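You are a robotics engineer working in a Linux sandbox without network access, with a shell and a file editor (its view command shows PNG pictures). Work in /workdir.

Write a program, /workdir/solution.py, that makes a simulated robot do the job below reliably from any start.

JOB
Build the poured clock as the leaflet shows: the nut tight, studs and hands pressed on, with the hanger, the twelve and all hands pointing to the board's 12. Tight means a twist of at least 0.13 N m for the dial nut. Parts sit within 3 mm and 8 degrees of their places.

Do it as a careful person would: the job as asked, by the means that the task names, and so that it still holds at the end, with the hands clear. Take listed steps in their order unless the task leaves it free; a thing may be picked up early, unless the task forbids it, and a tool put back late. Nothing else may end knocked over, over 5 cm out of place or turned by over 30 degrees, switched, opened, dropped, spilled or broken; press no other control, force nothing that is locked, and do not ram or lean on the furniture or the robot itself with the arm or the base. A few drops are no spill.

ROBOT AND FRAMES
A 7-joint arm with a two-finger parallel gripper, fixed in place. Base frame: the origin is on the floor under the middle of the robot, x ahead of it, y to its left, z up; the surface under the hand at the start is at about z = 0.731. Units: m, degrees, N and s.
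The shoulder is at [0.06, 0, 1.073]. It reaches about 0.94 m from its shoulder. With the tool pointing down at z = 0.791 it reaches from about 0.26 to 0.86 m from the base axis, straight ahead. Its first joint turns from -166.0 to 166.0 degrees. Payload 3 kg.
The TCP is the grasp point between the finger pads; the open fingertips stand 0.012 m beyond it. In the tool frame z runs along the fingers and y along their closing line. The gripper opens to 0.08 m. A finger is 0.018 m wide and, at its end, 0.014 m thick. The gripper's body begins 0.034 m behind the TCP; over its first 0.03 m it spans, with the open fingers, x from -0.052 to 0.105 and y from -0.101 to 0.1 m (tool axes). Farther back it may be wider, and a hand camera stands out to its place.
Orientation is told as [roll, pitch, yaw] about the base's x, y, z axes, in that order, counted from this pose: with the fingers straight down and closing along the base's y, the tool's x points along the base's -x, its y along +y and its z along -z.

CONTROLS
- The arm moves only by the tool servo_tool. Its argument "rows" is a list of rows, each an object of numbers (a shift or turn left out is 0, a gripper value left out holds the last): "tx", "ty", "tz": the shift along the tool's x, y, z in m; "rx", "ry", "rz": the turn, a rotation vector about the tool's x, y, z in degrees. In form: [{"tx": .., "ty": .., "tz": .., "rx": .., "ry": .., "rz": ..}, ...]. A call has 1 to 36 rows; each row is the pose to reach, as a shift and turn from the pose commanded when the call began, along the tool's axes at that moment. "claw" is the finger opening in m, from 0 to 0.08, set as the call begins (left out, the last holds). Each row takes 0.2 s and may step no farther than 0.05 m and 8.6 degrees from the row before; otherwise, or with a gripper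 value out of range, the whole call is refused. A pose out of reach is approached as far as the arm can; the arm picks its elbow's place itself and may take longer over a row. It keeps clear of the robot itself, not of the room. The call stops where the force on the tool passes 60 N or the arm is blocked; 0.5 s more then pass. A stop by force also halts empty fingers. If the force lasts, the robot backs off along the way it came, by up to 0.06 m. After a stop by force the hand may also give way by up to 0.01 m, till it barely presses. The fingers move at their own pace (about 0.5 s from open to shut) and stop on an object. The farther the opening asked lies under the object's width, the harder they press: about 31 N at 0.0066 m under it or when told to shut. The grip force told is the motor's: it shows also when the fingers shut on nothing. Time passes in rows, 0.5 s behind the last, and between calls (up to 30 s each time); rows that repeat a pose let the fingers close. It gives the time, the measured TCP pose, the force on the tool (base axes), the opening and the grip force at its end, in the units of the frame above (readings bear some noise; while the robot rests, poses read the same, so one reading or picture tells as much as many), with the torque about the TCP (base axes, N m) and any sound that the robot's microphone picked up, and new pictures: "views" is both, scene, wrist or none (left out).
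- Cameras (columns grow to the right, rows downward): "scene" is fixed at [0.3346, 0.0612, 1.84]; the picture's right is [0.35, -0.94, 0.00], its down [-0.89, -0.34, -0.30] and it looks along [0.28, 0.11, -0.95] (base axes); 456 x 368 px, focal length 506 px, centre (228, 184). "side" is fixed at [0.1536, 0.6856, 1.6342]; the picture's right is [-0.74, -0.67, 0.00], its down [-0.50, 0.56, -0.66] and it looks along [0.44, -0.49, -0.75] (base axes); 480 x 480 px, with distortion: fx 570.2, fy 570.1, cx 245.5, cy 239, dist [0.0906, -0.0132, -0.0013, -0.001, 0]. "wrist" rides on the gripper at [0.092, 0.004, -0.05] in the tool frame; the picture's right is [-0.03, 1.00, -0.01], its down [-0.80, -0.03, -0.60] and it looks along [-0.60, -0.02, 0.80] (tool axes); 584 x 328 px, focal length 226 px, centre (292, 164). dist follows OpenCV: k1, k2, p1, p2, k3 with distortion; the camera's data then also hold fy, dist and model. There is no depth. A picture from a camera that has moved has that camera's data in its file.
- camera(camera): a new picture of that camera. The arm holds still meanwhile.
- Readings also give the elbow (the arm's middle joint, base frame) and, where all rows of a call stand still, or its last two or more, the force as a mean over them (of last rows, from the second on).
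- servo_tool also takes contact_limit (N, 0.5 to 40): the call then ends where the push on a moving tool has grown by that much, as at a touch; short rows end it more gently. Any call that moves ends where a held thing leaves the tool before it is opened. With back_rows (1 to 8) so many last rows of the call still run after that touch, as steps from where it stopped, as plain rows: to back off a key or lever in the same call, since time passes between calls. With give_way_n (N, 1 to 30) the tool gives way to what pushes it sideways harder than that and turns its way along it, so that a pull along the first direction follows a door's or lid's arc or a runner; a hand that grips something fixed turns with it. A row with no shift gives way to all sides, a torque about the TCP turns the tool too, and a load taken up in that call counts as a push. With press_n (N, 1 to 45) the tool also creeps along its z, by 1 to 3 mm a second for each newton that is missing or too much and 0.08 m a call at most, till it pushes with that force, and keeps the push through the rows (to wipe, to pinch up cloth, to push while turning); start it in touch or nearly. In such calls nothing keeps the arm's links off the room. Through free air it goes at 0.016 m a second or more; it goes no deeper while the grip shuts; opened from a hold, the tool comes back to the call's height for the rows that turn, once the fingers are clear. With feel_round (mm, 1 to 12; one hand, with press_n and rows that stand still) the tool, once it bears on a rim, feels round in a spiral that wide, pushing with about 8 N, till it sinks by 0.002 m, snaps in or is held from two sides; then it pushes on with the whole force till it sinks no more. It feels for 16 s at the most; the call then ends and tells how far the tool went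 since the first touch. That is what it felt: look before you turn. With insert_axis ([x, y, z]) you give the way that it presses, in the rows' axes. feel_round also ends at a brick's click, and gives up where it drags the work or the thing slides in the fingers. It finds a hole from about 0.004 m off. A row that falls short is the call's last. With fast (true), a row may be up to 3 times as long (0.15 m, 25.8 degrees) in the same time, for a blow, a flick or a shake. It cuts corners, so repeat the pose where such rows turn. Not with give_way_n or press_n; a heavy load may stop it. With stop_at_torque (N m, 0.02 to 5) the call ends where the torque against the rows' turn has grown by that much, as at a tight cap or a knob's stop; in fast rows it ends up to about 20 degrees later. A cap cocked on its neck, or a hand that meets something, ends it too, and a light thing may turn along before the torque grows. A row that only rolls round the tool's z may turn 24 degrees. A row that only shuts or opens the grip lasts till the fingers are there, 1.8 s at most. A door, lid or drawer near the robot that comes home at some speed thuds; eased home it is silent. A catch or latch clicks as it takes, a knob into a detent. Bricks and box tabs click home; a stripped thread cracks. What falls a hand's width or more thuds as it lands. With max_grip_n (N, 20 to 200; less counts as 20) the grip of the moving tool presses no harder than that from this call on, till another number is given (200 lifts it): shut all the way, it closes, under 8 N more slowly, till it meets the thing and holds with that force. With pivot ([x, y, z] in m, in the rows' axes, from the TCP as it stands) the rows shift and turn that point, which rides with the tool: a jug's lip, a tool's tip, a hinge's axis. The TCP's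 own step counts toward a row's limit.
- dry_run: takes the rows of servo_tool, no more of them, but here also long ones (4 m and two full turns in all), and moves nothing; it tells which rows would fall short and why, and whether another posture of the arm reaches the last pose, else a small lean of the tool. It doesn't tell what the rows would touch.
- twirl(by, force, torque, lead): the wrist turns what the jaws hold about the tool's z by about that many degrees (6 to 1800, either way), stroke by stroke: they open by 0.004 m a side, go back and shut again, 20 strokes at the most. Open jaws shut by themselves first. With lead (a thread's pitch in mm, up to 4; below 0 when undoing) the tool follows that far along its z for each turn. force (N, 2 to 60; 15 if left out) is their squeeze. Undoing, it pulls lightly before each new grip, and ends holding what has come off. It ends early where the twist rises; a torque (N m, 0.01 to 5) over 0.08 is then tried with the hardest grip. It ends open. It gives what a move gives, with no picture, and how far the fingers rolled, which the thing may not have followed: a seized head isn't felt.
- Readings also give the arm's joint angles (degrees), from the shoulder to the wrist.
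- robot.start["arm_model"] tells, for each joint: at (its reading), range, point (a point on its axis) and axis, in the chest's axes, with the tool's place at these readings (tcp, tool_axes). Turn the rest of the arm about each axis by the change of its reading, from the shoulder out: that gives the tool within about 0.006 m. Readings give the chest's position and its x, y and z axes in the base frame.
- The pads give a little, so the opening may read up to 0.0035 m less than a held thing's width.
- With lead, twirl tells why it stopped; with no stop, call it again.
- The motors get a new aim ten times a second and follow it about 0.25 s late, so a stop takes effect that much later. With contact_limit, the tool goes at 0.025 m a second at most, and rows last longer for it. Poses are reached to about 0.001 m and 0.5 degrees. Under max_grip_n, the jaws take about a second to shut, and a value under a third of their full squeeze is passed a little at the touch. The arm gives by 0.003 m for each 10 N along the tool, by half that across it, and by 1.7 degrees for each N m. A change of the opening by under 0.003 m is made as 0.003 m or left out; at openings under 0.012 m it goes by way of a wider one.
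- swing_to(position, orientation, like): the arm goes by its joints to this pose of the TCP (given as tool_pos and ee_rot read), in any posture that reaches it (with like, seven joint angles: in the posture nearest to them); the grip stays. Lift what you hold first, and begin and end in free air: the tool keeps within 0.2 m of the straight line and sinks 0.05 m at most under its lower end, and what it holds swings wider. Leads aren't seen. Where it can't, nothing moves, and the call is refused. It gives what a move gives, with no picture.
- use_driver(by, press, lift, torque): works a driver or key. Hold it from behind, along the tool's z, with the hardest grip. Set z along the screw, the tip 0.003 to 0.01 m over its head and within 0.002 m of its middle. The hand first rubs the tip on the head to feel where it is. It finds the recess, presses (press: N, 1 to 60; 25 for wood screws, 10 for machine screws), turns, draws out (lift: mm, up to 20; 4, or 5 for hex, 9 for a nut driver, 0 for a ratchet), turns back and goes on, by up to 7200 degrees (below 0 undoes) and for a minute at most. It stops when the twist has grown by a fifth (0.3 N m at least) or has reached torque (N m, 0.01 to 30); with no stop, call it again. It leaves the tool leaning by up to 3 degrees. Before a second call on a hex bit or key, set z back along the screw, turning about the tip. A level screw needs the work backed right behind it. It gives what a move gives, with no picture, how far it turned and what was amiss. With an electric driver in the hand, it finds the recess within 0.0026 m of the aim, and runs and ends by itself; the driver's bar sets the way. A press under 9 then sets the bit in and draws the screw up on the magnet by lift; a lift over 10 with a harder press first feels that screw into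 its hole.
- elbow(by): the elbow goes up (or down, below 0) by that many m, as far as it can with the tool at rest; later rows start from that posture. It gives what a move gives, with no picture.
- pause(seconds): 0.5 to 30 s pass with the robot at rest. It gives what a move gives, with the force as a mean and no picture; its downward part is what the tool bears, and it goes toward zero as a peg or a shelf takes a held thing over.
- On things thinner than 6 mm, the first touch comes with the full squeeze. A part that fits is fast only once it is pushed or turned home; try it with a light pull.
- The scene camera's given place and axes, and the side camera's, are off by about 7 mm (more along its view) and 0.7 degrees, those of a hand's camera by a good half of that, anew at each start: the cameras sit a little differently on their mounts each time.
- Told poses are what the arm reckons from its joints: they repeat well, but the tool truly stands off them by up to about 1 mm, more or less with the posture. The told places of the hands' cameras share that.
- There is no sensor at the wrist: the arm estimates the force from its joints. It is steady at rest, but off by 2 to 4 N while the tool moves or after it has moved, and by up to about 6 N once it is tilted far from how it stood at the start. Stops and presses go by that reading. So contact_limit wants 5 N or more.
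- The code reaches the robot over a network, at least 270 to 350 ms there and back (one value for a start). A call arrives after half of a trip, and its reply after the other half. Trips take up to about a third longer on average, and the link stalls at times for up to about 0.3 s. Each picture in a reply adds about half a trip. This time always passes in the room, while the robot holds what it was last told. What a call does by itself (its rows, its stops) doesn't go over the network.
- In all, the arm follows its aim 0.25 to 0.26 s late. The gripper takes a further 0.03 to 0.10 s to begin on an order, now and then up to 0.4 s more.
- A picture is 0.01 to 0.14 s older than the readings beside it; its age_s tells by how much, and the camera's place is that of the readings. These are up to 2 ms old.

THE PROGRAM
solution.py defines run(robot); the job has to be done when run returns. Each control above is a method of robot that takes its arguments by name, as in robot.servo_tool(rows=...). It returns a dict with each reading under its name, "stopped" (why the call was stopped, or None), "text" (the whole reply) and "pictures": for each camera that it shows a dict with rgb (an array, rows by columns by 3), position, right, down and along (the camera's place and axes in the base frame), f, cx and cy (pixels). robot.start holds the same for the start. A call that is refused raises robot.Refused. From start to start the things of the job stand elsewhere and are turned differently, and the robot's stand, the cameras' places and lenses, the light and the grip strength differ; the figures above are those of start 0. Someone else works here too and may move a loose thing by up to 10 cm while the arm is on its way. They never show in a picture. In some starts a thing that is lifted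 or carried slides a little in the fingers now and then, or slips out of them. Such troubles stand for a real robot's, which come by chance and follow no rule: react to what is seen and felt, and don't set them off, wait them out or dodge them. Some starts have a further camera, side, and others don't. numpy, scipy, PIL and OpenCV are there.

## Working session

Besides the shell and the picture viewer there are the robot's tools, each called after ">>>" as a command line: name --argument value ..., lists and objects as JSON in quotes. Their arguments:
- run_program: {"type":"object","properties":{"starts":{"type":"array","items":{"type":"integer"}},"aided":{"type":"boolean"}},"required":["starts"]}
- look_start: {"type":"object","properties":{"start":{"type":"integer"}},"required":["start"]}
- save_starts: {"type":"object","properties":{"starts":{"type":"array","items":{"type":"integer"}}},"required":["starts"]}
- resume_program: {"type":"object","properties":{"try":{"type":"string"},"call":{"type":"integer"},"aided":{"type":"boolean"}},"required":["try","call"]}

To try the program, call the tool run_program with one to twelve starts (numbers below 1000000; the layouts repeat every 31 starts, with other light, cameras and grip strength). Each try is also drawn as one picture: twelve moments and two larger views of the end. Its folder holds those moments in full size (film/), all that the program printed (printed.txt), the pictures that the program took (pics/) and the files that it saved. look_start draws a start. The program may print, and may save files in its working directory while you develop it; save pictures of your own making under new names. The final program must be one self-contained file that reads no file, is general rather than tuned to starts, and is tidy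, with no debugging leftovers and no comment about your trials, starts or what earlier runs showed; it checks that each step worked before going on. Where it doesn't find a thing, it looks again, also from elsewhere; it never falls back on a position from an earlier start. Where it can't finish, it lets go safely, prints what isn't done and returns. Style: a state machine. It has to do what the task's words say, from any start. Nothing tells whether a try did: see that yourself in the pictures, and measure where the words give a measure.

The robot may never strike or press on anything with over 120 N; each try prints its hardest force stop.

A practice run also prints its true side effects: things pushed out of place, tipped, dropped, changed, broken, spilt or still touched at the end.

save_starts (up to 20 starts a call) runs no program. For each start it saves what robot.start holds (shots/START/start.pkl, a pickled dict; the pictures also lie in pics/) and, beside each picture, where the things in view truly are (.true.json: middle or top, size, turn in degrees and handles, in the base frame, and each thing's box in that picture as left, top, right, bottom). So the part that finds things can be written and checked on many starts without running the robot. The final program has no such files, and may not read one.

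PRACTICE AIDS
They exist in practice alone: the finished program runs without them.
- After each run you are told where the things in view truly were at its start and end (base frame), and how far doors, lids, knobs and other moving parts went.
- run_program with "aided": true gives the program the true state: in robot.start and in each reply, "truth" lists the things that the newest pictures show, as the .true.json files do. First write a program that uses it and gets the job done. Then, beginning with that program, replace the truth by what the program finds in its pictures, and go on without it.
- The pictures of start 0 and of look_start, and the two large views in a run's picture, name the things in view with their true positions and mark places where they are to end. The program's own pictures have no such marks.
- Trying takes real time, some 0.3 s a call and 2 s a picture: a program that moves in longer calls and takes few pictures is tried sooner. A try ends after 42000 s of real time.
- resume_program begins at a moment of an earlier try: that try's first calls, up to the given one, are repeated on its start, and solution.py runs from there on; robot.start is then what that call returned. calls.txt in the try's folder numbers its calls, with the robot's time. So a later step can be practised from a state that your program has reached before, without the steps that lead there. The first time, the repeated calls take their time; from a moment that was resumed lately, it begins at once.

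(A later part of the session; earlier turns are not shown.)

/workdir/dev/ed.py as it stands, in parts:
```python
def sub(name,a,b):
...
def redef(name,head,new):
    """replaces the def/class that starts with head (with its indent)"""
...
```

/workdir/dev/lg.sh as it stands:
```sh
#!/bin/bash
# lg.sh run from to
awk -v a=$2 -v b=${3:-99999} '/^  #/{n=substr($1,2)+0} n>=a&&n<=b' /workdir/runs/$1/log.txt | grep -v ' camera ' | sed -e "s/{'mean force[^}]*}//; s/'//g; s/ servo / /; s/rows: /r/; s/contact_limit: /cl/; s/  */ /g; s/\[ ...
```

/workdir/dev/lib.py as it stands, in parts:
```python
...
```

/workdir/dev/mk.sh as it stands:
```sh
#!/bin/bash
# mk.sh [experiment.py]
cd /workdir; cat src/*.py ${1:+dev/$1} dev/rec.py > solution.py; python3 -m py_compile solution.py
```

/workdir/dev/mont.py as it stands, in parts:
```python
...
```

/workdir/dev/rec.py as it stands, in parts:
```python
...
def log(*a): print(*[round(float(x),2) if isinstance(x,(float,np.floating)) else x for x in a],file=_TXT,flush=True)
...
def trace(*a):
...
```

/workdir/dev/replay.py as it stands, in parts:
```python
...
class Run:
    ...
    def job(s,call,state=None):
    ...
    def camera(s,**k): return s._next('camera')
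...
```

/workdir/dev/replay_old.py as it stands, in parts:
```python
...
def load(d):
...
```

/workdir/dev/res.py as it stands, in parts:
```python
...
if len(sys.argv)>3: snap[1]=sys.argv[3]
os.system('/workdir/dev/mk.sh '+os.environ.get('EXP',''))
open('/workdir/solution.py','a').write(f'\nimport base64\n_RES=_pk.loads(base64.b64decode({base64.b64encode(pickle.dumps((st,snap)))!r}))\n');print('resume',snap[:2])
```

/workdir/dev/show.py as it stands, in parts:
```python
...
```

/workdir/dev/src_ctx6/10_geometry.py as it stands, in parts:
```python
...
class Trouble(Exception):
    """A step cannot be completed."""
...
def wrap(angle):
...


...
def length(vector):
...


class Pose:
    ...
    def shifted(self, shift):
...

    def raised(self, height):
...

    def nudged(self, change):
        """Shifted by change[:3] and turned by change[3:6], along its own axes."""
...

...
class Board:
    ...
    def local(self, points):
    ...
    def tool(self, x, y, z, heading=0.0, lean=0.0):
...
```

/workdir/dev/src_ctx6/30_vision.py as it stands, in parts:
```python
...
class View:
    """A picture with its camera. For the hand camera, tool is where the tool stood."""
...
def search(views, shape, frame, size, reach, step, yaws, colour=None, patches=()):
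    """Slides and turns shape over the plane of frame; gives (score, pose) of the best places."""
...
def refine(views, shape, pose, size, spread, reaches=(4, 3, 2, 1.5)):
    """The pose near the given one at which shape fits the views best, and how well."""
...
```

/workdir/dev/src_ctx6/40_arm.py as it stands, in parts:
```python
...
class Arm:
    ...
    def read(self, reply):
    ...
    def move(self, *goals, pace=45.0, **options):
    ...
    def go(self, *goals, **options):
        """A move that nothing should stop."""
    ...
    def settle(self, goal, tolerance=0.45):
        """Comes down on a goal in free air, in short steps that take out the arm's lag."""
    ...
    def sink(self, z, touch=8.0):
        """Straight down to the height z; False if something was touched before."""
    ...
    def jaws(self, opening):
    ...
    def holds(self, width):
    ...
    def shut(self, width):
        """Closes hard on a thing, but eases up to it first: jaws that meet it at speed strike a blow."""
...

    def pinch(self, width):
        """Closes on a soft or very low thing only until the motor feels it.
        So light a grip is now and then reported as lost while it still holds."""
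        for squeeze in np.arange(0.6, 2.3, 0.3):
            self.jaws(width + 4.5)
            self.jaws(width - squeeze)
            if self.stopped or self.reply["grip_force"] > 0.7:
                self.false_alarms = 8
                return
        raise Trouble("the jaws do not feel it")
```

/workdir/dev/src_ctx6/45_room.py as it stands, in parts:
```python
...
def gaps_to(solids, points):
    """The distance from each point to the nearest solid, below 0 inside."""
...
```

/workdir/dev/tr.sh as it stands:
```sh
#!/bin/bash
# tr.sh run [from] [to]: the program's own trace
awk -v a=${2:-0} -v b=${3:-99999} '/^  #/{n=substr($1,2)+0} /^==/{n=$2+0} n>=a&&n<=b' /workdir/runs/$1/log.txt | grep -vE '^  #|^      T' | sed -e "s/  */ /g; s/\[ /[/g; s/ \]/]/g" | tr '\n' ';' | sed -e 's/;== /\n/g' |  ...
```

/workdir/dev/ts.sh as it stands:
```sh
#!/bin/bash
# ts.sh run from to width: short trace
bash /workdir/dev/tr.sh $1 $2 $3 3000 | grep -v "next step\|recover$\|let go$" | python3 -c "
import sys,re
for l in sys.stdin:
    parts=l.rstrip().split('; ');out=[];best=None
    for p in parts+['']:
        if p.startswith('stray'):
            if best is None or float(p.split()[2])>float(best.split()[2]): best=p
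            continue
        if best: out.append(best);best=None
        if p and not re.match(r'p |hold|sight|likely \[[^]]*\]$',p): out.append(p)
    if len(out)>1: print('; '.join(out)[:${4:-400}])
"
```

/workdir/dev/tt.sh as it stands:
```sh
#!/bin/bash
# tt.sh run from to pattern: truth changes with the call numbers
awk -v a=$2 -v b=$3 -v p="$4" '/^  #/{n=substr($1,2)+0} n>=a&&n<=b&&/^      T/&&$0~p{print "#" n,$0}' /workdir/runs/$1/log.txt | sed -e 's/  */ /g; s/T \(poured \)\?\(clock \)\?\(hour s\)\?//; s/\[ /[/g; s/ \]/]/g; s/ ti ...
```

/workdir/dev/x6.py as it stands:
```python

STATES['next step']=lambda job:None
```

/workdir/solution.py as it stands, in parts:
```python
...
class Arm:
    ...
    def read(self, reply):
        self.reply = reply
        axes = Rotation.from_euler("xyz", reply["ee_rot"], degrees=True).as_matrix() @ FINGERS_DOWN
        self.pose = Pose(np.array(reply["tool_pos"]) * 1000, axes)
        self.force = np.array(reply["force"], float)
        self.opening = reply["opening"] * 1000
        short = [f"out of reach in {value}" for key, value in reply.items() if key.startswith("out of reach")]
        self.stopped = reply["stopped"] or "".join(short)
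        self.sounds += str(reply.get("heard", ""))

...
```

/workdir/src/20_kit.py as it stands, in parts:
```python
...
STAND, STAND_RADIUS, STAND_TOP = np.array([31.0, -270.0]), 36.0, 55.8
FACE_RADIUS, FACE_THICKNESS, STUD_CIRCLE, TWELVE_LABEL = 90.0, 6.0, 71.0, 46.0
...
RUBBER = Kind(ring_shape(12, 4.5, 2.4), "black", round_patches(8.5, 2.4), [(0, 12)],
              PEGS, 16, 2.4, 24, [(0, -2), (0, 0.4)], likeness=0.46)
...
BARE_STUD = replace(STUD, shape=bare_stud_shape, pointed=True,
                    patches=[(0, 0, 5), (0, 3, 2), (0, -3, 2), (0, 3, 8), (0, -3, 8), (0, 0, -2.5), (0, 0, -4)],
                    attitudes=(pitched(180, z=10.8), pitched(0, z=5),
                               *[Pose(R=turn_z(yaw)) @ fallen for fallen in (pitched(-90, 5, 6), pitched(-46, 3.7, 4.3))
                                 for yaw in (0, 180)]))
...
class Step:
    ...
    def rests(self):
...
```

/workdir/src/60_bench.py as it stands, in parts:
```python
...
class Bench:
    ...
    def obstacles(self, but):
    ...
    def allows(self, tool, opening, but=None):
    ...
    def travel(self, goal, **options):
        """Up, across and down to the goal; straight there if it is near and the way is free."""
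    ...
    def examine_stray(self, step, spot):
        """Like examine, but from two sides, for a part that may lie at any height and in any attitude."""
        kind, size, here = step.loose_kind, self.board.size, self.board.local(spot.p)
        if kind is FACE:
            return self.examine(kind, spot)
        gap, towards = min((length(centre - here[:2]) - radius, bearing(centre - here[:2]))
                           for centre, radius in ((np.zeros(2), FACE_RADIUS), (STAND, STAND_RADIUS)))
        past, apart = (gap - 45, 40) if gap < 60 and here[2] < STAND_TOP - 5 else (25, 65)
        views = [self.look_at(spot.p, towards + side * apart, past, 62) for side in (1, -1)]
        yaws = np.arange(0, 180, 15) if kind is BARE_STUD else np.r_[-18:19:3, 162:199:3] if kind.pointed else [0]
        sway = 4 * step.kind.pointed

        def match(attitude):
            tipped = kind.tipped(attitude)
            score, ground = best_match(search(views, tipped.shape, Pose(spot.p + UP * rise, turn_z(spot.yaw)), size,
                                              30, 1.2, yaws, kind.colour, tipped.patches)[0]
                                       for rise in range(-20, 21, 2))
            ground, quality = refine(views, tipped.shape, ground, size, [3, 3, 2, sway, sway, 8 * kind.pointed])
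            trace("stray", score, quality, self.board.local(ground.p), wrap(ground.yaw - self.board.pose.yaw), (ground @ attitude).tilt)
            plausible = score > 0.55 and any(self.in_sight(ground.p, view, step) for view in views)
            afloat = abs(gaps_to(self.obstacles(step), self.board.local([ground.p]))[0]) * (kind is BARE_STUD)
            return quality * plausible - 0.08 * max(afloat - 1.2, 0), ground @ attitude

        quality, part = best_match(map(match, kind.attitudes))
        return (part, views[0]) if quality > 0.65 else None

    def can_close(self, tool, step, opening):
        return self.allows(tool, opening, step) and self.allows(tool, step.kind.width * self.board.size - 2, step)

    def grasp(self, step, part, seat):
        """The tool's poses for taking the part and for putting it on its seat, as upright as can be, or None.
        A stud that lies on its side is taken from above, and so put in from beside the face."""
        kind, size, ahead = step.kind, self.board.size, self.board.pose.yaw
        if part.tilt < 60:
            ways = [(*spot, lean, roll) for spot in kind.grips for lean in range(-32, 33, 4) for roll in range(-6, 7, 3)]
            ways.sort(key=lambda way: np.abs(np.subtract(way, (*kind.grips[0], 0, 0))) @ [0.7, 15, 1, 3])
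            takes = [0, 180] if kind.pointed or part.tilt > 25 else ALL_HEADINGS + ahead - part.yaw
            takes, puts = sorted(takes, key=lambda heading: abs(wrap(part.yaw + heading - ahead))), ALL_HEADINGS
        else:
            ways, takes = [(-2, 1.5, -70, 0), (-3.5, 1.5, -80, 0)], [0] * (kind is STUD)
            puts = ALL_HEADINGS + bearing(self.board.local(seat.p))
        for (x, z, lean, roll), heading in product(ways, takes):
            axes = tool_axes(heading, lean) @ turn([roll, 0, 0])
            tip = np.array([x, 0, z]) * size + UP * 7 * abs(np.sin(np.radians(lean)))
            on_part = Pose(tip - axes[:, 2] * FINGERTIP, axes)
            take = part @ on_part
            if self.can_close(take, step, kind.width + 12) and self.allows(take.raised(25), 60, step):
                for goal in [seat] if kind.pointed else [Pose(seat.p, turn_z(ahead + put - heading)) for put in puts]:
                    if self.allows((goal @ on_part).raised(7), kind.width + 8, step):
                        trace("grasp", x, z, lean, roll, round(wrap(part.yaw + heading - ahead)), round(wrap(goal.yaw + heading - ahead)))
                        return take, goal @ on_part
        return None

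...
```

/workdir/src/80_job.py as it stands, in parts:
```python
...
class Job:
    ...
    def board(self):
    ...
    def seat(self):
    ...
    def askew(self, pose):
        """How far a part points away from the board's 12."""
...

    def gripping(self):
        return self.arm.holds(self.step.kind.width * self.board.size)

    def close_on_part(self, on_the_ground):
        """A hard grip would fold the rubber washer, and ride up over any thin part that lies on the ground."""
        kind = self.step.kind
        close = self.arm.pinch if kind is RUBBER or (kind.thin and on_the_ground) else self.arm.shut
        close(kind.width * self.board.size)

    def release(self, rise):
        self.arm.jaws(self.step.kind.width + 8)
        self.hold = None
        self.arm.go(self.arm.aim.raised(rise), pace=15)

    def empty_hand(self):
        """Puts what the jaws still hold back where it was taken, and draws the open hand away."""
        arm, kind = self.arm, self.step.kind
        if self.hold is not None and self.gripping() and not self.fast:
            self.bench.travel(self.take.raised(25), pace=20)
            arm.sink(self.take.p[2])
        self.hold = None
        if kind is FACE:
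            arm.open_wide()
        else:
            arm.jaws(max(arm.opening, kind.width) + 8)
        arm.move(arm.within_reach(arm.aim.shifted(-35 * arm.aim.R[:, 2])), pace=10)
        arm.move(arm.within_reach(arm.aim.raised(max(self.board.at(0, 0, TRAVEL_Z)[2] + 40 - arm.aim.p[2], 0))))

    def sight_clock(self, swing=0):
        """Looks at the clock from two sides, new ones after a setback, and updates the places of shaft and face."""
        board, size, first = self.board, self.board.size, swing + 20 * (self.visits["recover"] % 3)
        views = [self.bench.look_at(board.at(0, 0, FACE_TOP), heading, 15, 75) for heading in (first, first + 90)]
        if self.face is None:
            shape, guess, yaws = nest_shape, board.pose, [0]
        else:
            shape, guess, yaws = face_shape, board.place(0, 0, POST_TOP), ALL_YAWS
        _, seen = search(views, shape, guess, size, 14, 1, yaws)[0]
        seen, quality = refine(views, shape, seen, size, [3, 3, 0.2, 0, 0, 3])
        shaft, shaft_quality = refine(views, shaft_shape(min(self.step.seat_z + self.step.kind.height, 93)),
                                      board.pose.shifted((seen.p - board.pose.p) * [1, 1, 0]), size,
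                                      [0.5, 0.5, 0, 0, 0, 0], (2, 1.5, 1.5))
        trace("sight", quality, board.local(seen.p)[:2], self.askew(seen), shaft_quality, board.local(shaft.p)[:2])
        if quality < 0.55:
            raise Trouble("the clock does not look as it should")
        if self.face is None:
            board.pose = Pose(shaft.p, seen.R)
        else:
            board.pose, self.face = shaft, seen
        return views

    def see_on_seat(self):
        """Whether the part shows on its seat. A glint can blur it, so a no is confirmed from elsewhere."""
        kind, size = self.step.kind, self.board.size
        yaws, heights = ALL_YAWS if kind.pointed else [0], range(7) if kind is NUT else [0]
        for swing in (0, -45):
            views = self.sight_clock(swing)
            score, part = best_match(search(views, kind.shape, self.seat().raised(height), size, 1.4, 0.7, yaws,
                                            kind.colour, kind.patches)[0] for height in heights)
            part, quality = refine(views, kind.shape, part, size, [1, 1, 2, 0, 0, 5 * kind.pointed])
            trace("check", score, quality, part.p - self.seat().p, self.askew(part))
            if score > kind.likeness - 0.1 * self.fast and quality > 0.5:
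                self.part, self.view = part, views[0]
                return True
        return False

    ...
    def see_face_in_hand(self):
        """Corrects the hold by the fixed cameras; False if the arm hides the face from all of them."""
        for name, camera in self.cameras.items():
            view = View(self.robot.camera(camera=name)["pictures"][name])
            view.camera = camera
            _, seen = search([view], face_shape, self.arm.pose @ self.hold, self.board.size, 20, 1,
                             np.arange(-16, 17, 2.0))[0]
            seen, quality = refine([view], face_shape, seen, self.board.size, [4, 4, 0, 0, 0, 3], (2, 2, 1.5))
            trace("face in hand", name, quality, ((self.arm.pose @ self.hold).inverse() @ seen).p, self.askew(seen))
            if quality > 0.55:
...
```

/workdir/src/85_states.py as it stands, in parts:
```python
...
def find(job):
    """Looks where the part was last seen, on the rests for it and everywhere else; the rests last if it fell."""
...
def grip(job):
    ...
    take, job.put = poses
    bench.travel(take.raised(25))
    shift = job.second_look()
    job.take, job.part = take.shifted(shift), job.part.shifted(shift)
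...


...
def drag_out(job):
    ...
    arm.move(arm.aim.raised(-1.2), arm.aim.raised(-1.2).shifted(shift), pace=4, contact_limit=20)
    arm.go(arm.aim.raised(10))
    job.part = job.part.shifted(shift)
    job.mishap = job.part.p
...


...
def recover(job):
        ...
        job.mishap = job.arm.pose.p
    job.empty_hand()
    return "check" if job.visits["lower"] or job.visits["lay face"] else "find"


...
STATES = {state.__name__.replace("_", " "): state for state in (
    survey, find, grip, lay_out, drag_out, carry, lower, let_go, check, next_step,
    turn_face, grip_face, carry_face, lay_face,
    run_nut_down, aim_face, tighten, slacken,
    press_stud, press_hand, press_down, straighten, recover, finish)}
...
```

```bash
cd /workdir/dev && bash lg.sh 050_start61 136 149 150 | cut -c1-150; for r in 041 042 043 044 045 046; do for d in ../runs/${r}_start*; do echo $d; grep -E "^== .*(grip|lay out|drag)|TROUBLE|  hold|in hand" $d/log.txt | sed 's/  */ /g' | tr '\n' ';' | cut -c1-400; echo; done; done; python3 show.py 050_start61 136 149 s=1.3 cols=2
```

```text
 #136 305s {r10} [32.1 183.9 39.5] [-0.2 -0.3 30.1] F [2.1, 0.3, 3.5] o 60.1 0.8 
 before grip 0.91 [0.2 0.1 0.2]
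 #138 307s {r1, claw: 0.032} [31.7 183.9 38.2] [0.2 -0.1 30.1] F [1.3, 1.0, -0.1] o 32.2 0.0 
 #139 308s {r2} [31.8 182.7 21.9] [0. -0.2 30. ] F [1.5, 0.0, -0.3] o 32.2 0.0 
 #140 309s {r1} [31.7 183.5 20.4] [-0.2 -0.2 30.1] F [0.5, -0.7, -0.2] o 32.2 0.2 
 #141 310s {r1} [32. 183.4 18.2] [-0.2 -0.2 30.1] F [1.2, -1.5, -0.8] o 32.2 0.0 
 #142 312s {r3, cl6} [32. 183.5 14.2] [-0.2 -0.2 30. ] F [0.4, -2.0, -0.1] o 32.2 0.0 stopped in row 3: touch
 #143 313s {r1, claw: 0.024} [32. 183.5 14.2] [-0.2 -0.2 30.1] F [1.2, -1.6, -1.0] o 24.2 0.0 
 #144 314s {r1, claw: 0.0189} [32.7 184.1 14.2] [-0.2 -0.2 30.1] F [0.9, -1.2, -0.9] o 19.2 0.1 
 T brass [31.7 183.8 2.6] yaw 41 tilt 0 z [1.6 2.6]
 #145 316s {r1, claw: 0.024} [32.6 184. 14.2] [-0.2 -0.2 30. ] F [0.9, -1.2, -0.9] o 24.2 0.0 
 #146 317s {r1, claw: 0.0186} [32.6 184. 14.2] [-0.2 -0.2 30. ] F [1.0, -1.2, -0.9] o 18.9 3.0 
 T brass [31.7 183.8 2.6] yaw 42 tilt 0 z [1.6 2.6]
 hold [1.1 -0.3 13.5] -0.58 3.0
== 146 brass : carry
 #147 318s {r3} [32.5 184. 28.8] [-0.2 -0.2 30.1] F [1.7, -1.0, -0.3] o 18.0 0.1 stopped in row 2: the held thing left the tool; the commanded pose is
 #148 319s {r2} [32.3 183.4 39.9] [-0.2 -0.2 30. ] F [1.1, 0.1, -0.3] o 18.0 0.0 
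 #149 322s {r11} [0.8 -1.1 133.9] [0.1 -0.1 -0.1] F [0.5, -0.2, -0.4] o 18.0 0.1 
../runs/041_start28

../runs/042_start11

../runs/043_start11
== 130 brass washer : grip;== 130 brass washer : lay out;== 130 brass washer : drag out; TROUBLE drag out it cannot be reached where it lies;== 137 brass washer : grip;== 137 brass washer : lay out;== 137 brass washer : drag out; TROUBLE drag out it cannot be reached where it lies;== 144 brass washer : grip;== 144 brass washer : lay out;== 144 brass washer : drag out; TROUBLE drag out it cannot be

../runs/044_start28
== 86 rubber washer : grip;== 86 rubber washer : lay out;== 86 rubber washer : drag out; TROUBLE drag out it cannot be reached where it lies;== 93 rubber washer : grip;== 93 rubber washer : lay out;== 93 rubber washer : drag out; TROUBLE drag out it cannot be reached where it lies;== 100 rubber washer : grip;== 100 rubber washer : lay out;== 100 rubber washer : drag out; TROUBLE drag out it cannot

../runs/045_start28
== 86 rubber washer : grip;== 86 rubber washer : lay out;== 86 rubber washer : drag out; TROUBLE drag out it cannot be reached where it lies;== 93 rubber washer : grip;== 93 rubber washer : lay out;== 93 rubber washer : drag out; TROUBLE drag out it cannot be reached where it lies;== 100 rubber washer : grip;== 100 rubber washer : lay out;== 100 rubber washer : drag out; TROUBLE drag out it cannot

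../runs/046_start11
== 130 brass washer : grip;== 130 brass washer : lay out;== 130 brass washer : drag out;== 142 brass washer : grip;== 142 brass washer : lay out;== 158 brass washer : grip; hold [-0.3 0.3 12.5] -0.14 2.4; in hand 0.84 0.15 0.0;
Traceback (most recent call last):
  File "/workdir/dev/show.py", line 14, in <module>
    cv2.imwrite('/workdir/v/a.png',mont(ims,int(o.get('cols',4)),float(o.get('s',1)),lab))
                                   ~~~~^^^^^^^^^^^^^^^^^^^^^^^^^^^^^^^^^^^^^^^^^^^^^^^^^^
  File "/workdir/dev/mont.py", line 4, in mont
    h=max(i.shape[0] for i in ims);w=max(i.shape[1] for i in ims)
ValueError: max() iterable argument is empty
```

View /workdir/v/a.png

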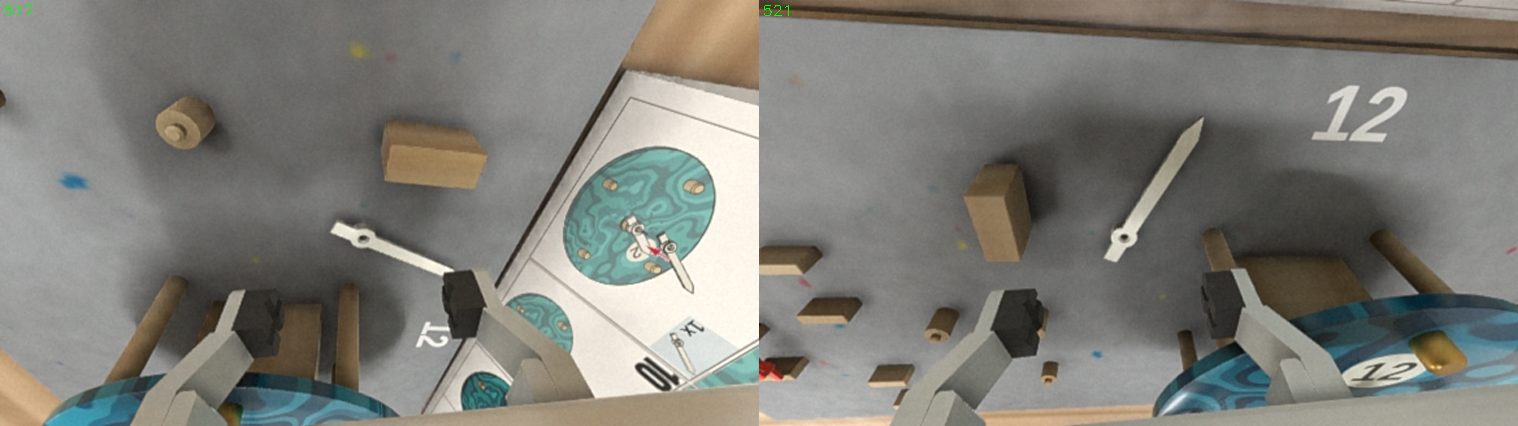

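```bash
cd /workdir/dev && cat > x8.py <<'E'

def xgrip(job):
    arm,bench,step,kind,size=job.arm,job.bench,job.step,job.step.kind,job.board.size
    take,_=bench.grasp(step,job.part,job.seat());w=kind.width*size
    arm.jaws(32);bench.travel(take.raised(35));arm.go(take.raised(15))
    for deep,sq in [(0,.9),(0,1.5),(1.2,.9),(1.2,1.2),(1.2,1.6),(2.5,.9),(2.5,1.2),(2.5,1.6),(2.5,2.2),(1.2,2.2),(.6,1.2),(1.8,1.4)]:
        arm.jaws(w+8);arm.settle(take.raised(5));arm.sink(take.p[2]-4,touch=6);z0=arm.pose.p[2]-take.p[2]
        if deep: arm.move(arm.aim.raised(-deep))
        z1,f1=arm.pose.p[2]-take.p[2],arm.force[2]
        arm.jaws(w+4.5);g0=arm.reply['grip_force'];arm.jaws(w-sq);a=(arm.opening-w,arm.reply['grip_force'],arm.pose.p[2]-take.p[2],arm.force[2])
        arm.false_alarms=8;arm.move(take.raised(20),pace=5);b=(arm.opening-w,arm.reply['grip_force'],arm.false_alarms)
        arm.move(take.raised(100));arm.move(take.raised(20),pace=20);o=job.robot.camera(camera='wrist')
        z=[job.board.local(np.array(t['centre'])*1000)[2] for t in o['truth'] if t['name']==step.name]
        trace('X',deep,sq,'touch',z0,'pressed',z1,f1,g0,'shut',*a,'up',*b,'then',arm.opening-w,arm.reply['grip_force'],'HELD' if z and z[0]>10 else 'lost')
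        arm.settle(take.raised(5));arm.sink(take.p[2]-1,touch=6)
    return None
STATES['grip']=xgrip
E
EXP=x8.py python3 res.py 050_start61 128 find
```

```text
resume [128, 'find']
```

>>> resume_program --try "050_start61" --call 128 --aided true

```text
start 61: the program ran to its end; ended at 560 s after 203 calls; force stops 0; side effects: clock board is still touched; clock washer is still touched; picture: runs/051_start61/film.png
truly, at the start (base frame, m): clock hanger middle [0.652, 0.471, 0.76], turned -39.0 degrees; rubber washer middle [0.575, 0.398, 0.759], turned -47.0 degrees; poured clock face middle [0.896, 0.127, 0.798], turned -45.0 degrees; brass washer middle [0.534, 0.44, 0.758], turned 120.0 degrees; dial nut middle [0.521, 0.348, 0.757], turned 118.0 degrees; hour stud middle [0.719, 0.08, 0.756], turned 65.0 degrees; hour stud middle [0.75, 0.046, 0.756], turned -6.0 degrees; hour stud middle [0.781, 0.013, 0.756], turned -97.0 degrees; hour stud middle [0.812, -0.02, 0.756], turned 125.0 degrees; hour hand middle [0.43, 0.428, 0.758], turned 130.0 degrees; minute hand middle [0.533, 0.522, 0.758], turned 147.0 degrees; second hand middle [0.452, 0.525, 0.76], turned -49.0 degrees; clock movement middle [0.695, 0.298, 0.817], turned -47.0 degrees
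truly, at the end (base frame, m): clock hanger middle [0.709, 0.31, 0.799], turned -47.0 degrees; rubber washer middle [0.695, 0.297, 0.809], turned -60.0 degrees; poured clock face middle [0.696, 0.297, 0.813], turned -44.0 degrees; brass washer middle [0.596, 0.45, 0.743], turned -4.0 degrees; dial nut middle [0.521, 0.348, 0.757], turned 118.0 degrees; hour stud middle [0.719, 0.08, 0.756], turned 65.0 degrees; hour stud middle [0.75, 0.046, 0.756], turned -6.0 degrees; hour stud middle [0.781, 0.013, 0.756], turned -97.0 degrees; hour stud middle [0.812, -0.02, 0.756], turned 125.0 degrees; hour hand middle [0.43, 0.428, 0.758], turned 130.0 degrees; minute hand middle [0.533, 0.522, 0.758], turned 147.0 degrees; second hand middle [0.452, 0.525, 0.76], turned -49.0 degrees; clock movement middle [0.695, 0.297, 0.817], turned -47.0 degrees; clock work board middle [0.681, 0.284, 0.768], turned -47.0 degrees; clock leaflet middle [0.891, 0.461, 0.859], turned -47.0 degrees
```

```bash
cd /workdir/dev && grep -E "^  X|TROUBLE" ../runs/051_start61/log.txt | cut -c1-200; bash ts.sh 050_start55 12 104 700 | sed 's/likely [^;]*;//g' | cut -c1-330; bash tt.sh 050_start55 28 104 hanger | cut -c1-500
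```

```text
  X 0 0.9 touch 0.45 pressed 0.45 5.1 0.0 shut -1.48 34.2 0.45 0.9 up -1.48 33.8 8 then -1.48 34.4 HELD
  X 0 1.5 touch 0.25 pressed 0.25 -1.4 0.1 shut -1.18 14.5 0.35 -1.4 up -1.48 40.1 7 then -1.48 40.2 HELD
  X 1.2 0.9 touch 0.65 pressed 0.45 4.5 0.1 shut -1.48 34.2 0.45 4.9 up -1.48 33.7 8 then -1.48 34.0 HELD
  X 1.2 1.2 touch 0.15 pressed 0.15 3.1 0.8 shut -1.48 35.4 0.35 3.7 up -1.48 35.0 8 then -1.48 35.3 HELD
  X 1.2 1.6 touch 0.25 pressed 0.25 2.8 0.6 shut -1.18 18.3 0.25 3.3 up -1.48 40.1 7 then -1.48 40.7 HELD
  X 2.5 0.9 touch 0.45 pressed 0.45 6.6 0.8 shut -0.58 3.1 0.35 5.5 up -0.58 3.4 8 then -0.58 2.7 HELD
  X 2.5 1.2 touch 0.55 pressed 0.55 4.5 0.5 shut -1.48 35.0 0.35 5.6 up -1.48 35.0 7 then -1.48 35.3 HELD
  X 2.5 1.6 touch 0.25 pressed 0.25 7.8 0.9 shut -1.18 17.5 0.25 7.4 up -1.18 17.7 8 then -1.18 17.8 HELD
  X 2.5 2.2 touch 0.25 pressed 0.25 6.6 1.5 shut -1.18 18.2 0.35 5.8 up -1.18 17.7 8 then -1.18 18.3 HELD
  X 1.2 2.2 touch 0.55 pressed 0.55 3.3 0.6 shut -1.18 18.5 0.55 4.2 up -1.18 18.4 8 then -1.18 18.1 HELD
  X 0.6 1.2 touch 0.55 pressed 0.45 1.4 0.0 shut -1.48 37.7 0.15 2.4 up -1.48 38.0 8 then -1.48 37.4 HELD
  X 1.8 1.4 touch 0.45 pressed 0.45 2.5 1.4 shut -1.48 36.4 0.45 -0.8 up -1.48 36.3 8 then -1.48 36.4 HELD
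12 hanger : grip; grasp 10 -2 0 -3 180 -180; before grip 0.7 [0.1 0.1 -0.1]
22 hanger : carry; in hand 0.77 0.49 0.15
28 hanger : lower; lowered [-0.8 0. 4.4] 0.25 [-0.5 -0.6 0.1]
31 hanger : check; check 0.88 0.88 [0.6 -0.4 -0.1] -4.47
36 hanger : lay out; clearing 0.0 0.0 [-167. -133. 13.4]
46 hanger : find; stray 0.4 0.19 [-156.8 -167.7 -1.4] -89.95 1.59;      stray 0.53 0.37 [142.7 -5.3 -10.9] -179.61 21.53;  likely [-170 90 0] 0.50@-85,12
100 hanger : check; check 0.94 0.91 [0. 0.5 -0.7] 1.89
#28 hanger [18.3 0.3 103.3] yaw -0;#29 hanger [18.3 0.3 63.2] yaw -0;#30 hanger [19.3 -1.8 59.] yaw -4;#40 hanger [19.3 -1.8 59.] yaw -5;#41 hanger [19.9 -1. 59.] yaw -4;#42 hanger [19. 1.1 59.] yaw 2;
```

```bash
cd /workdir/dev && bash ts.sh 050_start52 411 440 1500 | sed 's/likely [^;]*;//g' | cut -c1-300;  bash tt.sh 050_start52 405 445 'hand|movement' | cut -c1-900; bash lg.sh 050_start52 430 435 150 | grep -v '^ T'; python3 - <<'E'
import glob,re
out=[]
for d in sorted(glob.glob('/workdir/runs/0[2-5]*_start*')):
    r=d.split('/')[-1]
    if r[:3] not in('028','029','039','047','050'): continue
    try:t=open(d+'/log.txt').read()
    except: continue
    def y(mark):
        i=t.find(mark);m=re.findall(r'T clock hanger .*? yaw (-?\d+)',t[:i] if i>0 else t);return m[-1]
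    c=re.findall(r'  check .* (\S+)\n',t[:t.find('rubber washer : find')])
    out.append('%s>%s,%s,%s'%(c[-1],y('rubber washer : find'),y('brass washer : find'),y('zzz')))
print(' '.join(out))
E
python3 show.py 050_start52 426-441 s=1 cols=3
```

```text
411 hour hand : carry; TROUBLE carry a move was stopped in row 11: the held thing left the tool; the commanded pose is now the measured one
416 hour hand : find; stray 0.57 0.3 [-80.4 236.3 3.9] -32.6 92.92;  stray 1.06 0.9 [-37.5 199.8 0.2] 147.91 0.63
429 hour hand : drag out; dragging 30 0 160.0
435 hour hand : find; stray 1.01 0.95 [-22. 218.1 -0.] 137.32 0.34
#412 hour hand [-107. 281.8 43.6] yaw 156;#413 hour hand [-48.8 208.7 3.5] yaw 148;#434 hour hand [-53.4 233.7 4.5] yaw 139 tilt 4;#435 hour hand [-53.4 233.7 3.5] yaw 139;#436 hour hand [-32.4 228.6 3.5] yaw 138;#436 minute hand [63. 271.9 17.9] yaw -2;#436 second hand [-1.6 344.2 18.9] yaw -2;#436 movement [16.5 -6.3 77.6] yaw -2;
 #430 826s {r1, claw: 0.0} [-61.1 191. 63.7] [-0.1 0. -159.3] F [0.8, 0.0, -1.8] o 0.0 40.5 
 #431 831s {r21} [-42.2 196.8 144.9] [6.2 15.7 91.8] F [-1.2, 0.6, 0.2] o 0.0 39.9 
 #432 834s {r9} [-38.4 197.3 25.7] [-0.1 20. 70.8] F [-0.5, 1.5, 0.1] o 0.0 40.5 
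 #433 835s {r4, cl6} [-38.6 197.3 21.4] [-0.1 20. 70.8] F [-1.1, 1.0, 0.6] o 0.0 40.4 stopped in row 4: touch
 #434 838s {r9, cl20} [-43.8 228.2 21.4] [-0.2 20. 70.7] F [-0.4, -1.5, 1.2] o 0.0 39.8 
 #435 839s {r1} [-44.5 228.1 29.7] [-0.1 20. 70.8] F [-1.8, 1.2, -0.8] o 0.0 40.5 
== 435 hour hand : find
0.79>1,1,-0 0.53>0,0,2 0.13>0,1,1 -1.16>-1,-1,3 0.08>0,0,-2 2.86>2,3,3 0.07>-0,-0,-0 -1.84>-1,-1,-1 -0.68>-1,-1,-1 0.35>1,1,-1 -0.07>0,-1,-4 0.73>1,1,-1 -1.41>-2,-2,-3 0.06>-0,-0,-0 -0.33>-1,-1,-3 0.74>0,0,2 0.99>1,2,-1 -0.26>0,0,-2 0.36>-0,-0,-1 0.54>1,1,1 -0.14>-1,-1,-1 1.07>1,1,2 -0.1>-1,-1,0 -0.3>-0,-0,-0 -0.15>-0,-0,4 2.62>2,2,0 0.15>-0,-0,-0 -0.35>-1,-1,-2 2.0>2,2,-0 -0.04>0,0,1 -0.29>-1,-1,-1 -0.01>-0,-0,-0 -1.19>-2,-2,-3 -2.09>-2,-2,-3 0.29>0,0,-3 -2.59>-2,-2,4 0.59>1,1,1 0.05>-1,-1,-3 0.06>0,0,-7 1.89>2,2,2 0.17>0,0,3 -2.12>-2,-2,-1 -0.05>0,0,-2 0.07>0,0,-3 0.29>-0,-0,1 -2.39>-2,-2,-1 1.09>1,1,1 0.29>-0,-0,-2 0.63>1,1,-3
```

View /workdir/v/a.png

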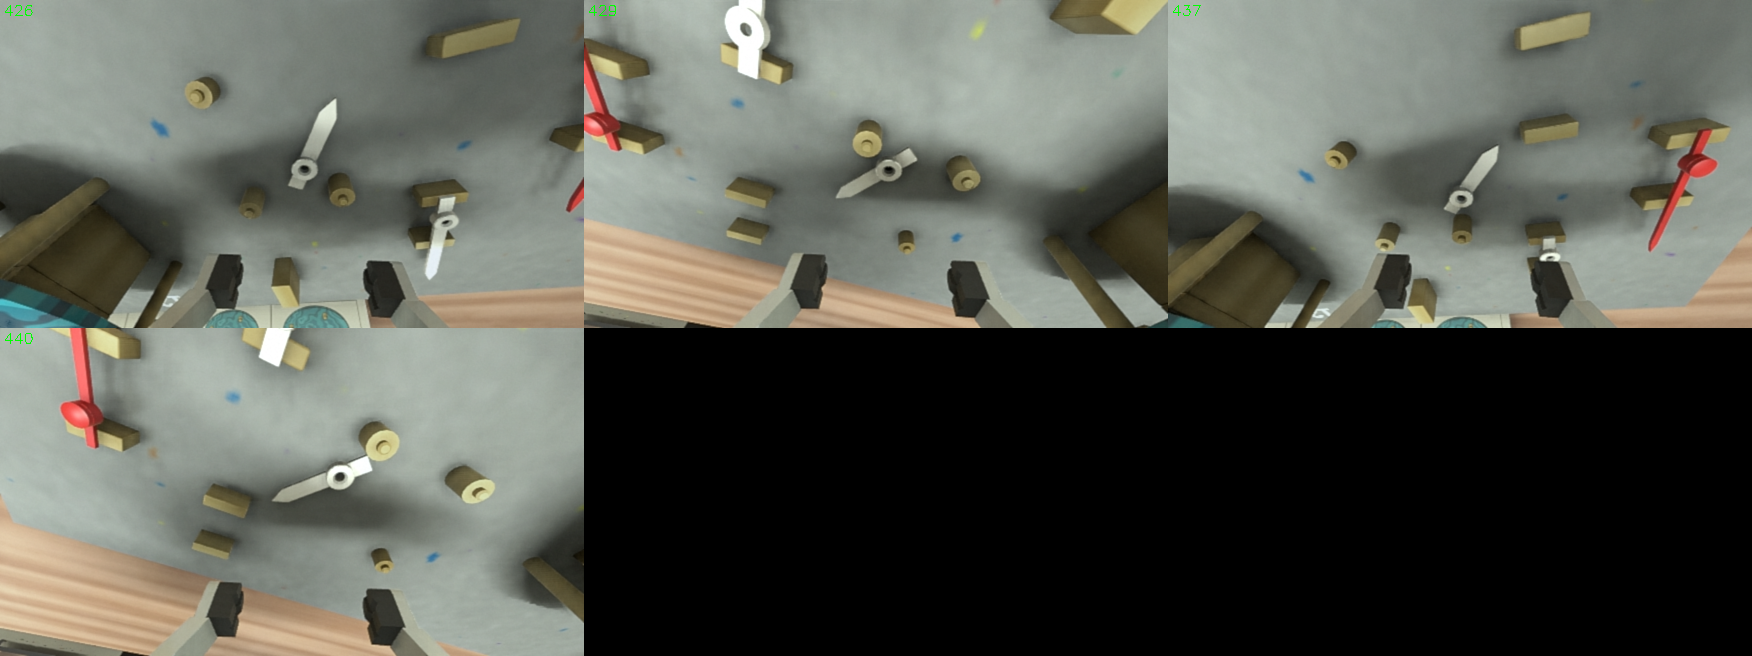

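```bash
cd /workdir/dev && bash lg.sh 050_start52 436 436 150 | head -1; python3 - <<'E'
import glob,re
for d in sorted(glob.glob('/workdir/runs/0[2-5]*_start*')):
    r=d.split('/')[-1]
    if r[:3] not in('029','047','050'): continue
    try:t=open(d+'/log.txt').read()
    except: continue
    st='';n=0;ev=[];last=None;on=False
    for l in t.split('\n'):
        if l.startswith('=='): st=l.split(' : ')[1];on=on or 'brass washer' in l
        if l.startswith('  #'): n=l.split()[0]
        m=re.match(r' +T clock hanger .*? yaw (-?\d+)',l)
        if m:
            y=int(m[1])
            if on and y!=last: ev.append((n,st,y))
            if not on: y0=y
            last=y
    if ev and abs(ev[-1][2]-y0)>=4:
        print(r,y0,' '.join('%s %s %d;'%(a,b[:5],c) for a,b,c in ev)[:330])
E
cat ../src/50_calibrate.py | sed -n '55,80p'
```

```text
 #436 844s {r20, claw: 0.06} [-18.3 224.6 63.8] [0. 0.2 -14.7] F [-0.7, 0.2, -2.6] o 59.8 0.1 
047_start50 -2 #178 run n -3; #179 run n -2; #203 tight -4; #204 tight -3; #224 tight -5; #258 press -4; #336 lower -6; #337 lower -5; #338 lower -4; #339 lower -3; #340 lower 0; #342 recov 4;
050_start52 0 #140 run n -1; #144 run n 0; #145 run n -1; #151 run n 0; #158 run n -1; #163 run n 0; #169 run n -4; #206 tight -5; #210 tight -4; #212 tight -3; #215 tight -4; #222 tight -3; #225 tight -4; #227 tight -6; #228 let g -5; #436 find -7;
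050_start67 1 #151 run n 0; #152 run n 1; #157 run n 0; #158 run n 1; #169 run n -1; #170 run n 0; #186 aim f 1; #200 tight -2; #204 tight -1; #206 tight 0; #210 tight -1; #211 tight 0; #215 tight -1; #216 tight 0; #221 tight -3;
    for view in near + far:
        arm.mounted(view, view.opening)
    _, pose = best_match(search(near, nest_shape, board.pose.raised(height), board.size, 50, 2, [0])[0]
                         for height in np.arange(-24, 25, 3))
    board, _ = adjust(arm, Board(pose, board.size), near, [], fingers)
    board, quality = adjust(arm, board, near, far, fingers)
    trace("calibrated", quality, board.size, arm.mount_error.p)
    if quality < 0.55:
        raise Trouble("the hand camera does not make out the board")
    bare = np.array([board.at(x, y, 0) for x in (-170, -140, -110) for y in range(-120, 121, 20)])
    arm.grey = np.median(sample(far[0].rgb, far[0].project(bare)), 0) + 4
    return board


def fixed_cameras(pictures, board):
    """The places of the fixed cameras that see the board well, corrected by where they show it."""
    cameras = {}
    for name in sorted(set(pictures) - {"wrist"}):
        view = View(pictures[name])
        _, seen = best_match(search([view], board_shape, board.pose.raised(height), board.size, 50, 2,
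                                    np.arange(-2.5, 2.6, 0.5))[0] for height in (-20, -10, 0, 10, 20))
        seen, quality = refine([view], board_shape, seen, board.size, [10, 10, 15, 0.7, 0.7, 1], (3, 3, 2, 1.5))
        trace(name, quality)
        if quality > 0.6:
            cameras[name] = board.pose @ seen.inverse() @ view.told
    return cameras
```

```bash
cd /workdir/dev && cat > /tmp/e.py <<'E'
from ed import *
sub('85','''    arm.go(arm.aim.raised(10))
    job.part = job.part.shifted(shift)''','''    arm.go(arm.aim.raised(5), arm.aim.raised(5).shifted(-45 * on_top.R[:, 2]), pace=15)
    job.part = job.part.shifted(shift)''')
sub('85','bench.travel(take.raised(25))\n','bench.travel(bench.above(take))\n')
sub('60','self.allows(take.raised(25), 60, step)','self.allows(self.above(take), 60, step)')
sub('80','self.bench.travel(self.take.raised(25), pace=20)','self.bench.travel(self.bench.above(self.take), pace=20)')
sub('60','''    def can_close(self''','''    def above(self, tool):
        """The tool raised over its part, and over all the rests."""
        return tool.raised(max(25, 47 - self.board.local(tool.p)[2]))

    def can_close(self''')
redef('40','    def pinch(','''
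    def pinch(self, width, force):
        """Closes on a soft or very low thing only until the motor feels the force.
        So light a grip is now and then reported as lost while it still holds."""
        for squeeze in np.arange(0.6, 2.3, 0.3):
            self.jaws(width + 4.5)
            self.jaws(width - squeeze)
            if self.stopped or self.reply["grip_force"] > force:
                self.false_alarms = 8
                return
        raise Trouble("the jaws do not feel it")
''')
redef('80','    def gripping(','''
    def gripping(self):
        kind = self.step.kind
        return self.arm.holds(kind.width * self.board.size) and (kind is RUBBER or self.arm.reply["grip_force"] > 1)
''')
redef('80','    def close_on_part(','''
    def close_on_part(self, on_the_ground):
        """A hard grip would fold the rubber washer, and ride up over any thin part that lies on the ground."""
        arm, kind = self.arm, self.step.kind
        if kind is RUBBER:
            arm.pinch(kind.width * self.board.size, 0.7)
        elif kind.thin and on_the_ground:
            arm.move(arm.aim.raised(-1.5))
            arm.pinch(kind.width * self.board.size, 10)
        else:
            arm.shut(kind.width * self.board.size)
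''')
sub('80','''    def sight_clock(self''','''    def fixed_views(self):
        for name, camera in self.cameras.items():
            view = View(self.robot.camera(camera=name)["pictures"][name])
            view.camera = camera
            yield view

    def sight_board(self):
        """Follows the board, by the fixed cameras, if it has been pushed over the table."""
        board, views = self.board, list(self.fixed_views())
        if views:
            _, seen = search(views, board_shape, board.pose, board.size, 110, 3, np.arange(-15, 15.1, 0.5))[0]
            seen, quality = refine(views, board_shape, seen, board.size, [3, 3, 0, 0, 0, 0.5], (3, 2, 1.5))
            trace("board now", quality, board.local(seen.p), self.askew(seen))
            if quality > 0.45 and (length(seen.p - board.pose.p) > 4 or abs(self.askew(seen)) > 0.6):
                board.pose = seen
                self.sight_clock()

    def sight_clock(self''')
sub('80','''        for name, camera in self.cameras.items():
            view = View(self.robot.camera(camera=name)["pictures"][name])
            view.camera = camera
            _, seen = search([view], face_shape''','''        for view in self.fixed_views():
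            _, seen = search([view], face_shape''')
sub('80','trace("face in hand", name, quality','trace("face in hand", quality')
sub('80','self.part, self.view = part, views[0]\n                return True','self.part, self.view = part.raised(max(self.seat().p[2] - part.p[2], 0)), views[0]\n                return True')
sub('85','''    job.empty_hand()
    return "check" if''','''    job.empty_hand()
    job.sight_board()
    return "check" if''')
sub('60','''            afloat = abs(gaps_to(self.obstacles(step), self.board.local([ground.p]))[0]) * (kind is BARE_STUD)
            return quality * plausible - 0.08 * max(afloat - 1.2, 0), ground @ attitude
''','''            gap = gaps_to(self.obstacles(step), self.board.local([ground.p]))[0]
            afloat = max(abs(gap) - 1.2, 0) * (kind is BARE_STUD)
            return quality * plausible - 0.08 * afloat, ground.raised(np.clip(-gap, 0, 3)) @ attitude
''')
sub('60','''        gap, towards = min(''','''        space, towards = min(''')
sub('60','''                           for centre, radius in ((np.zeros(2), FACE_RADIUS), (STAND, STAND_RADIUS)))
        past, apart = (gap - 45, 40) if gap < 60''','''                             for centre, radius in ((np.zeros(2), FACE_RADIUS), (STAND, STAND_RADIUS)))
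        past, apart = (space - 45, 40) if space < 60''')
E
PYTHONPATH=. python3 /tmp/e.py; cat > t25.py <<'E'
from replay import *
import lib,glob
for d in sorted(glob.glob('/workdir/runs/050_start*'))+sorted(glob.glob('/workdir/runs/047_start*'))[:6]:
    try: R=Run(d.split('/')[-1])
    except: continue
    s=[x for x in R.S if x[1]=='carry face'][0];j=R.job(s[0],'carry face');j.cameras={k:v for k,v in j.cameras.items() if k=='scene'};j.sight_clock=lambda:None
    j.board.pose=j.board.pose.nudged([20,-10,0,0,0,2]);p0=j.board.pose;t=time.time();lib.trace=lambda *a:print('%.2f'%a[1],end=' ');j.sight_board();e=j.board.pose.nudged([20,-10,0,0,0,2]);print((e.p-p0.p)[:2].round(1),'%.2f'%wrap(e.yaw-p0.yaw),end=' | ')
E
OMP_NUM_THREADS=1 python3 t25.py
```

```text
0.79 [0.2 0.1] -0.06 | 0.83 [-0.1  0.2] 0.00 | 0.72 [-0.3  0.2] -0.00 | 0.80 [ 0.5 -0.1] -0.02 | 0.80 [-0.1 -0.4] -0.02 | 0.85 [-0.2  0. ] -0.02 | 0.83 [-0.   0.1] 0.00 | 0.46 [-0.6  0.1] 0.00 | 0.79 [-0.4  0.1] 0.02 | 0.83 [-0.3 -0.2] 0.03 | 0.81 [0.1 0.3] 0.01 | 0.78 [-0.2 -0.2] -0.05 | 0.79 [-0.1  0.4] -0.04 | 0.82 [-0.2  0.1] -0.01 | 0.77 [-0.  -0.1] -0.04 | 0.81 [-0.2 -0. ] 0.04 | 0.76 [-0.4 -0.2] -0.03 | 
```

```bash
cd /workdir/dev && sed -i 's/if quality > 0.45 and (length/if quality > 0.4 and (length/' ../src/80_job.py && cat > /tmp/multi.py <<'E'
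E
cat > resn.py <<'E'
# resn.py RUN:CALL:state ...: one solution.py that resumes at any of these moments (picked by the tool's place)
import sys,pickle,base64,os
A=[]
for a in sys.argv[1:]:
    r,n,state=a.split(':');n=int(n)
    L,S,off=pickle.load(open(f'/workdir/runs/{r}/log.pkl','rb'))
    st={k:v for k,v in L[0][2].items() if k not in('truth','text')};st['pictures']={c:{**p,'rgb':None} for c,p in st['pictures'].items()}
    c=[s for s in S if s[0]==n];snap=list(([s for s in c if s[1]==state] or c)[0]);snap[1]=state
    A.append(([o['tool_pos'] for _,_,o in L[:n-off+1] if 'tool_pos' in o][-1],(st,snap)))
os.system('/workdir/dev/mk.sh '+os.environ.get('EXP',''))
open('/workdir/solution.py','a').write(f'''
import base64
_ALL=_pk.loads(base64.b64decode({base64.b64encode(pickle.dumps(A))!r}))
_run2=run
def run(robot):
    global _RES
    _RES=min(_ALL,key=lambda a:length(np.subtract(a[0],robot.pause(seconds=0.5)['tool_pos'])))[1]
    _run2(robot)
''')
E
EXP=x6.py python3 resn.py 050_start52:416:find 050_start61:128:find 050_start55:31:check
```

```text
(no output)
```

>>> resume_program --try "050_start55" --call 31 --aided true

```text
start 55: the program ran to its end; ended at 117 s after 27 calls; force stops 0; side effects: none; picture: runs/052_start55/film.png
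truly, at the start (base frame, m): clock hanger middle [0.683, 0.501, 0.761], turned -51.0 degrees; rubber washer middle [0.601, 0.434, 0.759], turned -51.0 degrees; poured clock face middle [0.901, 0.136, 0.799], turned -49.0 degrees; brass washer middle [0.563, 0.479, 0.759], turned -64.0 degrees; dial nut middle [0.545, 0.387, 0.758], turned 139.0 degrees; hour stud middle [0.723, 0.107, 0.757], turned 13.0 degrees; hour stud middle [0.752, 0.072, 0.757], turned -124.0 degrees; hour stud middle [0.781, 0.037, 0.757], turned -110.0 degrees; hour stud middle [0.81, 0.001, 0.757], turned -38.0 degrees; hour hand middle [0.461, 0.469, 0.759], turned 111.0 degrees; minute hand middle [0.571, 0.56, 0.759], turned -51.0 degrees; second hand middle [0.477, 0.571, 0.761], turned -51.0 degrees
truly, at the end (base frame, m): clock hanger middle [0.729, 0.337, 0.8], turned -53.0 degrees; rubber washer middle [0.601, 0.434, 0.759], turned -51.0 degrees; poured clock face middle [0.901, 0.136, 0.799], turned -49.0 degrees; brass washer middle [0.563, 0.479, 0.759], turned -64.0 degrees; dial nut middle [0.545, 0.387, 0.758], turned 139.0 degrees; hour stud middle [0.723, 0.107, 0.757], turned 13.0 degrees; hour stud middle [0.752, 0.072, 0.757], turned -124.0 degrees; hour stud middle [0.781, 0.037, 0.757], turned -110.0 degrees; hour stud middle [0.81, 0.001, 0.757], turned -38.0 degrees; hour hand middle [0.461, 0.469, 0.759], turned 111.0 degrees; minute hand middle [0.571, 0.56, 0.759], turned -51.0 degrees; second hand middle [0.477, 0.571, 0.761], turned -51.0 degrees; clock movement middle [0.714, 0.326, 0.817], turned -51.0 degrees; clock work board middle [0.699, 0.313, 0.769], turned -51.0 degrees; clock leaflet middle [0.902, 0.479, 0.86], turned -51.0 degrees
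```

>>> resume_program --try "050_start61" --call 128 --aided true

```text
start 61: the program ran to its end; ended at 348 s after 37 calls; force stops 0; side effects: none; picture: runs/053_start61/film.png
truly, at the start (base frame, m): clock hanger middle [0.652, 0.471, 0.76], turned -39.0 degrees; rubber washer middle [0.575, 0.398, 0.759], turned -47.0 degrees; poured clock face middle [0.896, 0.127, 0.798], turned -45.0 degrees; brass washer middle [0.534, 0.44, 0.758], turned 120.0 degrees; dial nut middle [0.521, 0.348, 0.757], turned 118.0 degrees; hour stud middle [0.719, 0.08, 0.756], turned 65.0 degrees; hour stud middle [0.75, 0.046, 0.756], turned -6.0 degrees; hour stud middle [0.781, 0.013, 0.756], turned -97.0 degrees; hour stud middle [0.812, -0.02, 0.756], turned 125.0 degrees; hour hand middle [0.43, 0.428, 0.758], turned 130.0 degrees; minute hand middle [0.533, 0.522, 0.758], turned 147.0 degrees; second hand middle [0.452, 0.525, 0.76], turned -49.0 degrees; clock movement middle [0.695, 0.298, 0.817], turned -47.0 degrees
truly, at the end (base frame, m): poured clock face middle [0.696, 0.297, 0.813], turned -44.0 degrees; brass washer middle [0.696, 0.297, 0.817], turned -43.0 degrees; dial nut middle [0.521, 0.348, 0.757], turned 118.0 degrees; hour hand middle [0.43, 0.428, 0.758], turned 130.0 degrees; minute hand middle [0.533, 0.522, 0.758], turned 147.0 degrees; second hand middle [0.452, 0.525, 0.76], turned -49.0 degrees; clock movement middle [0.695, 0.297, 0.817], turned -47.0 degrees; clock work board middle [0.681, 0.284, 0.768], turned -47.0 degrees; clock leaflet middle [0.891, 0.461, 0.859], turned -47.0 degrees
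```

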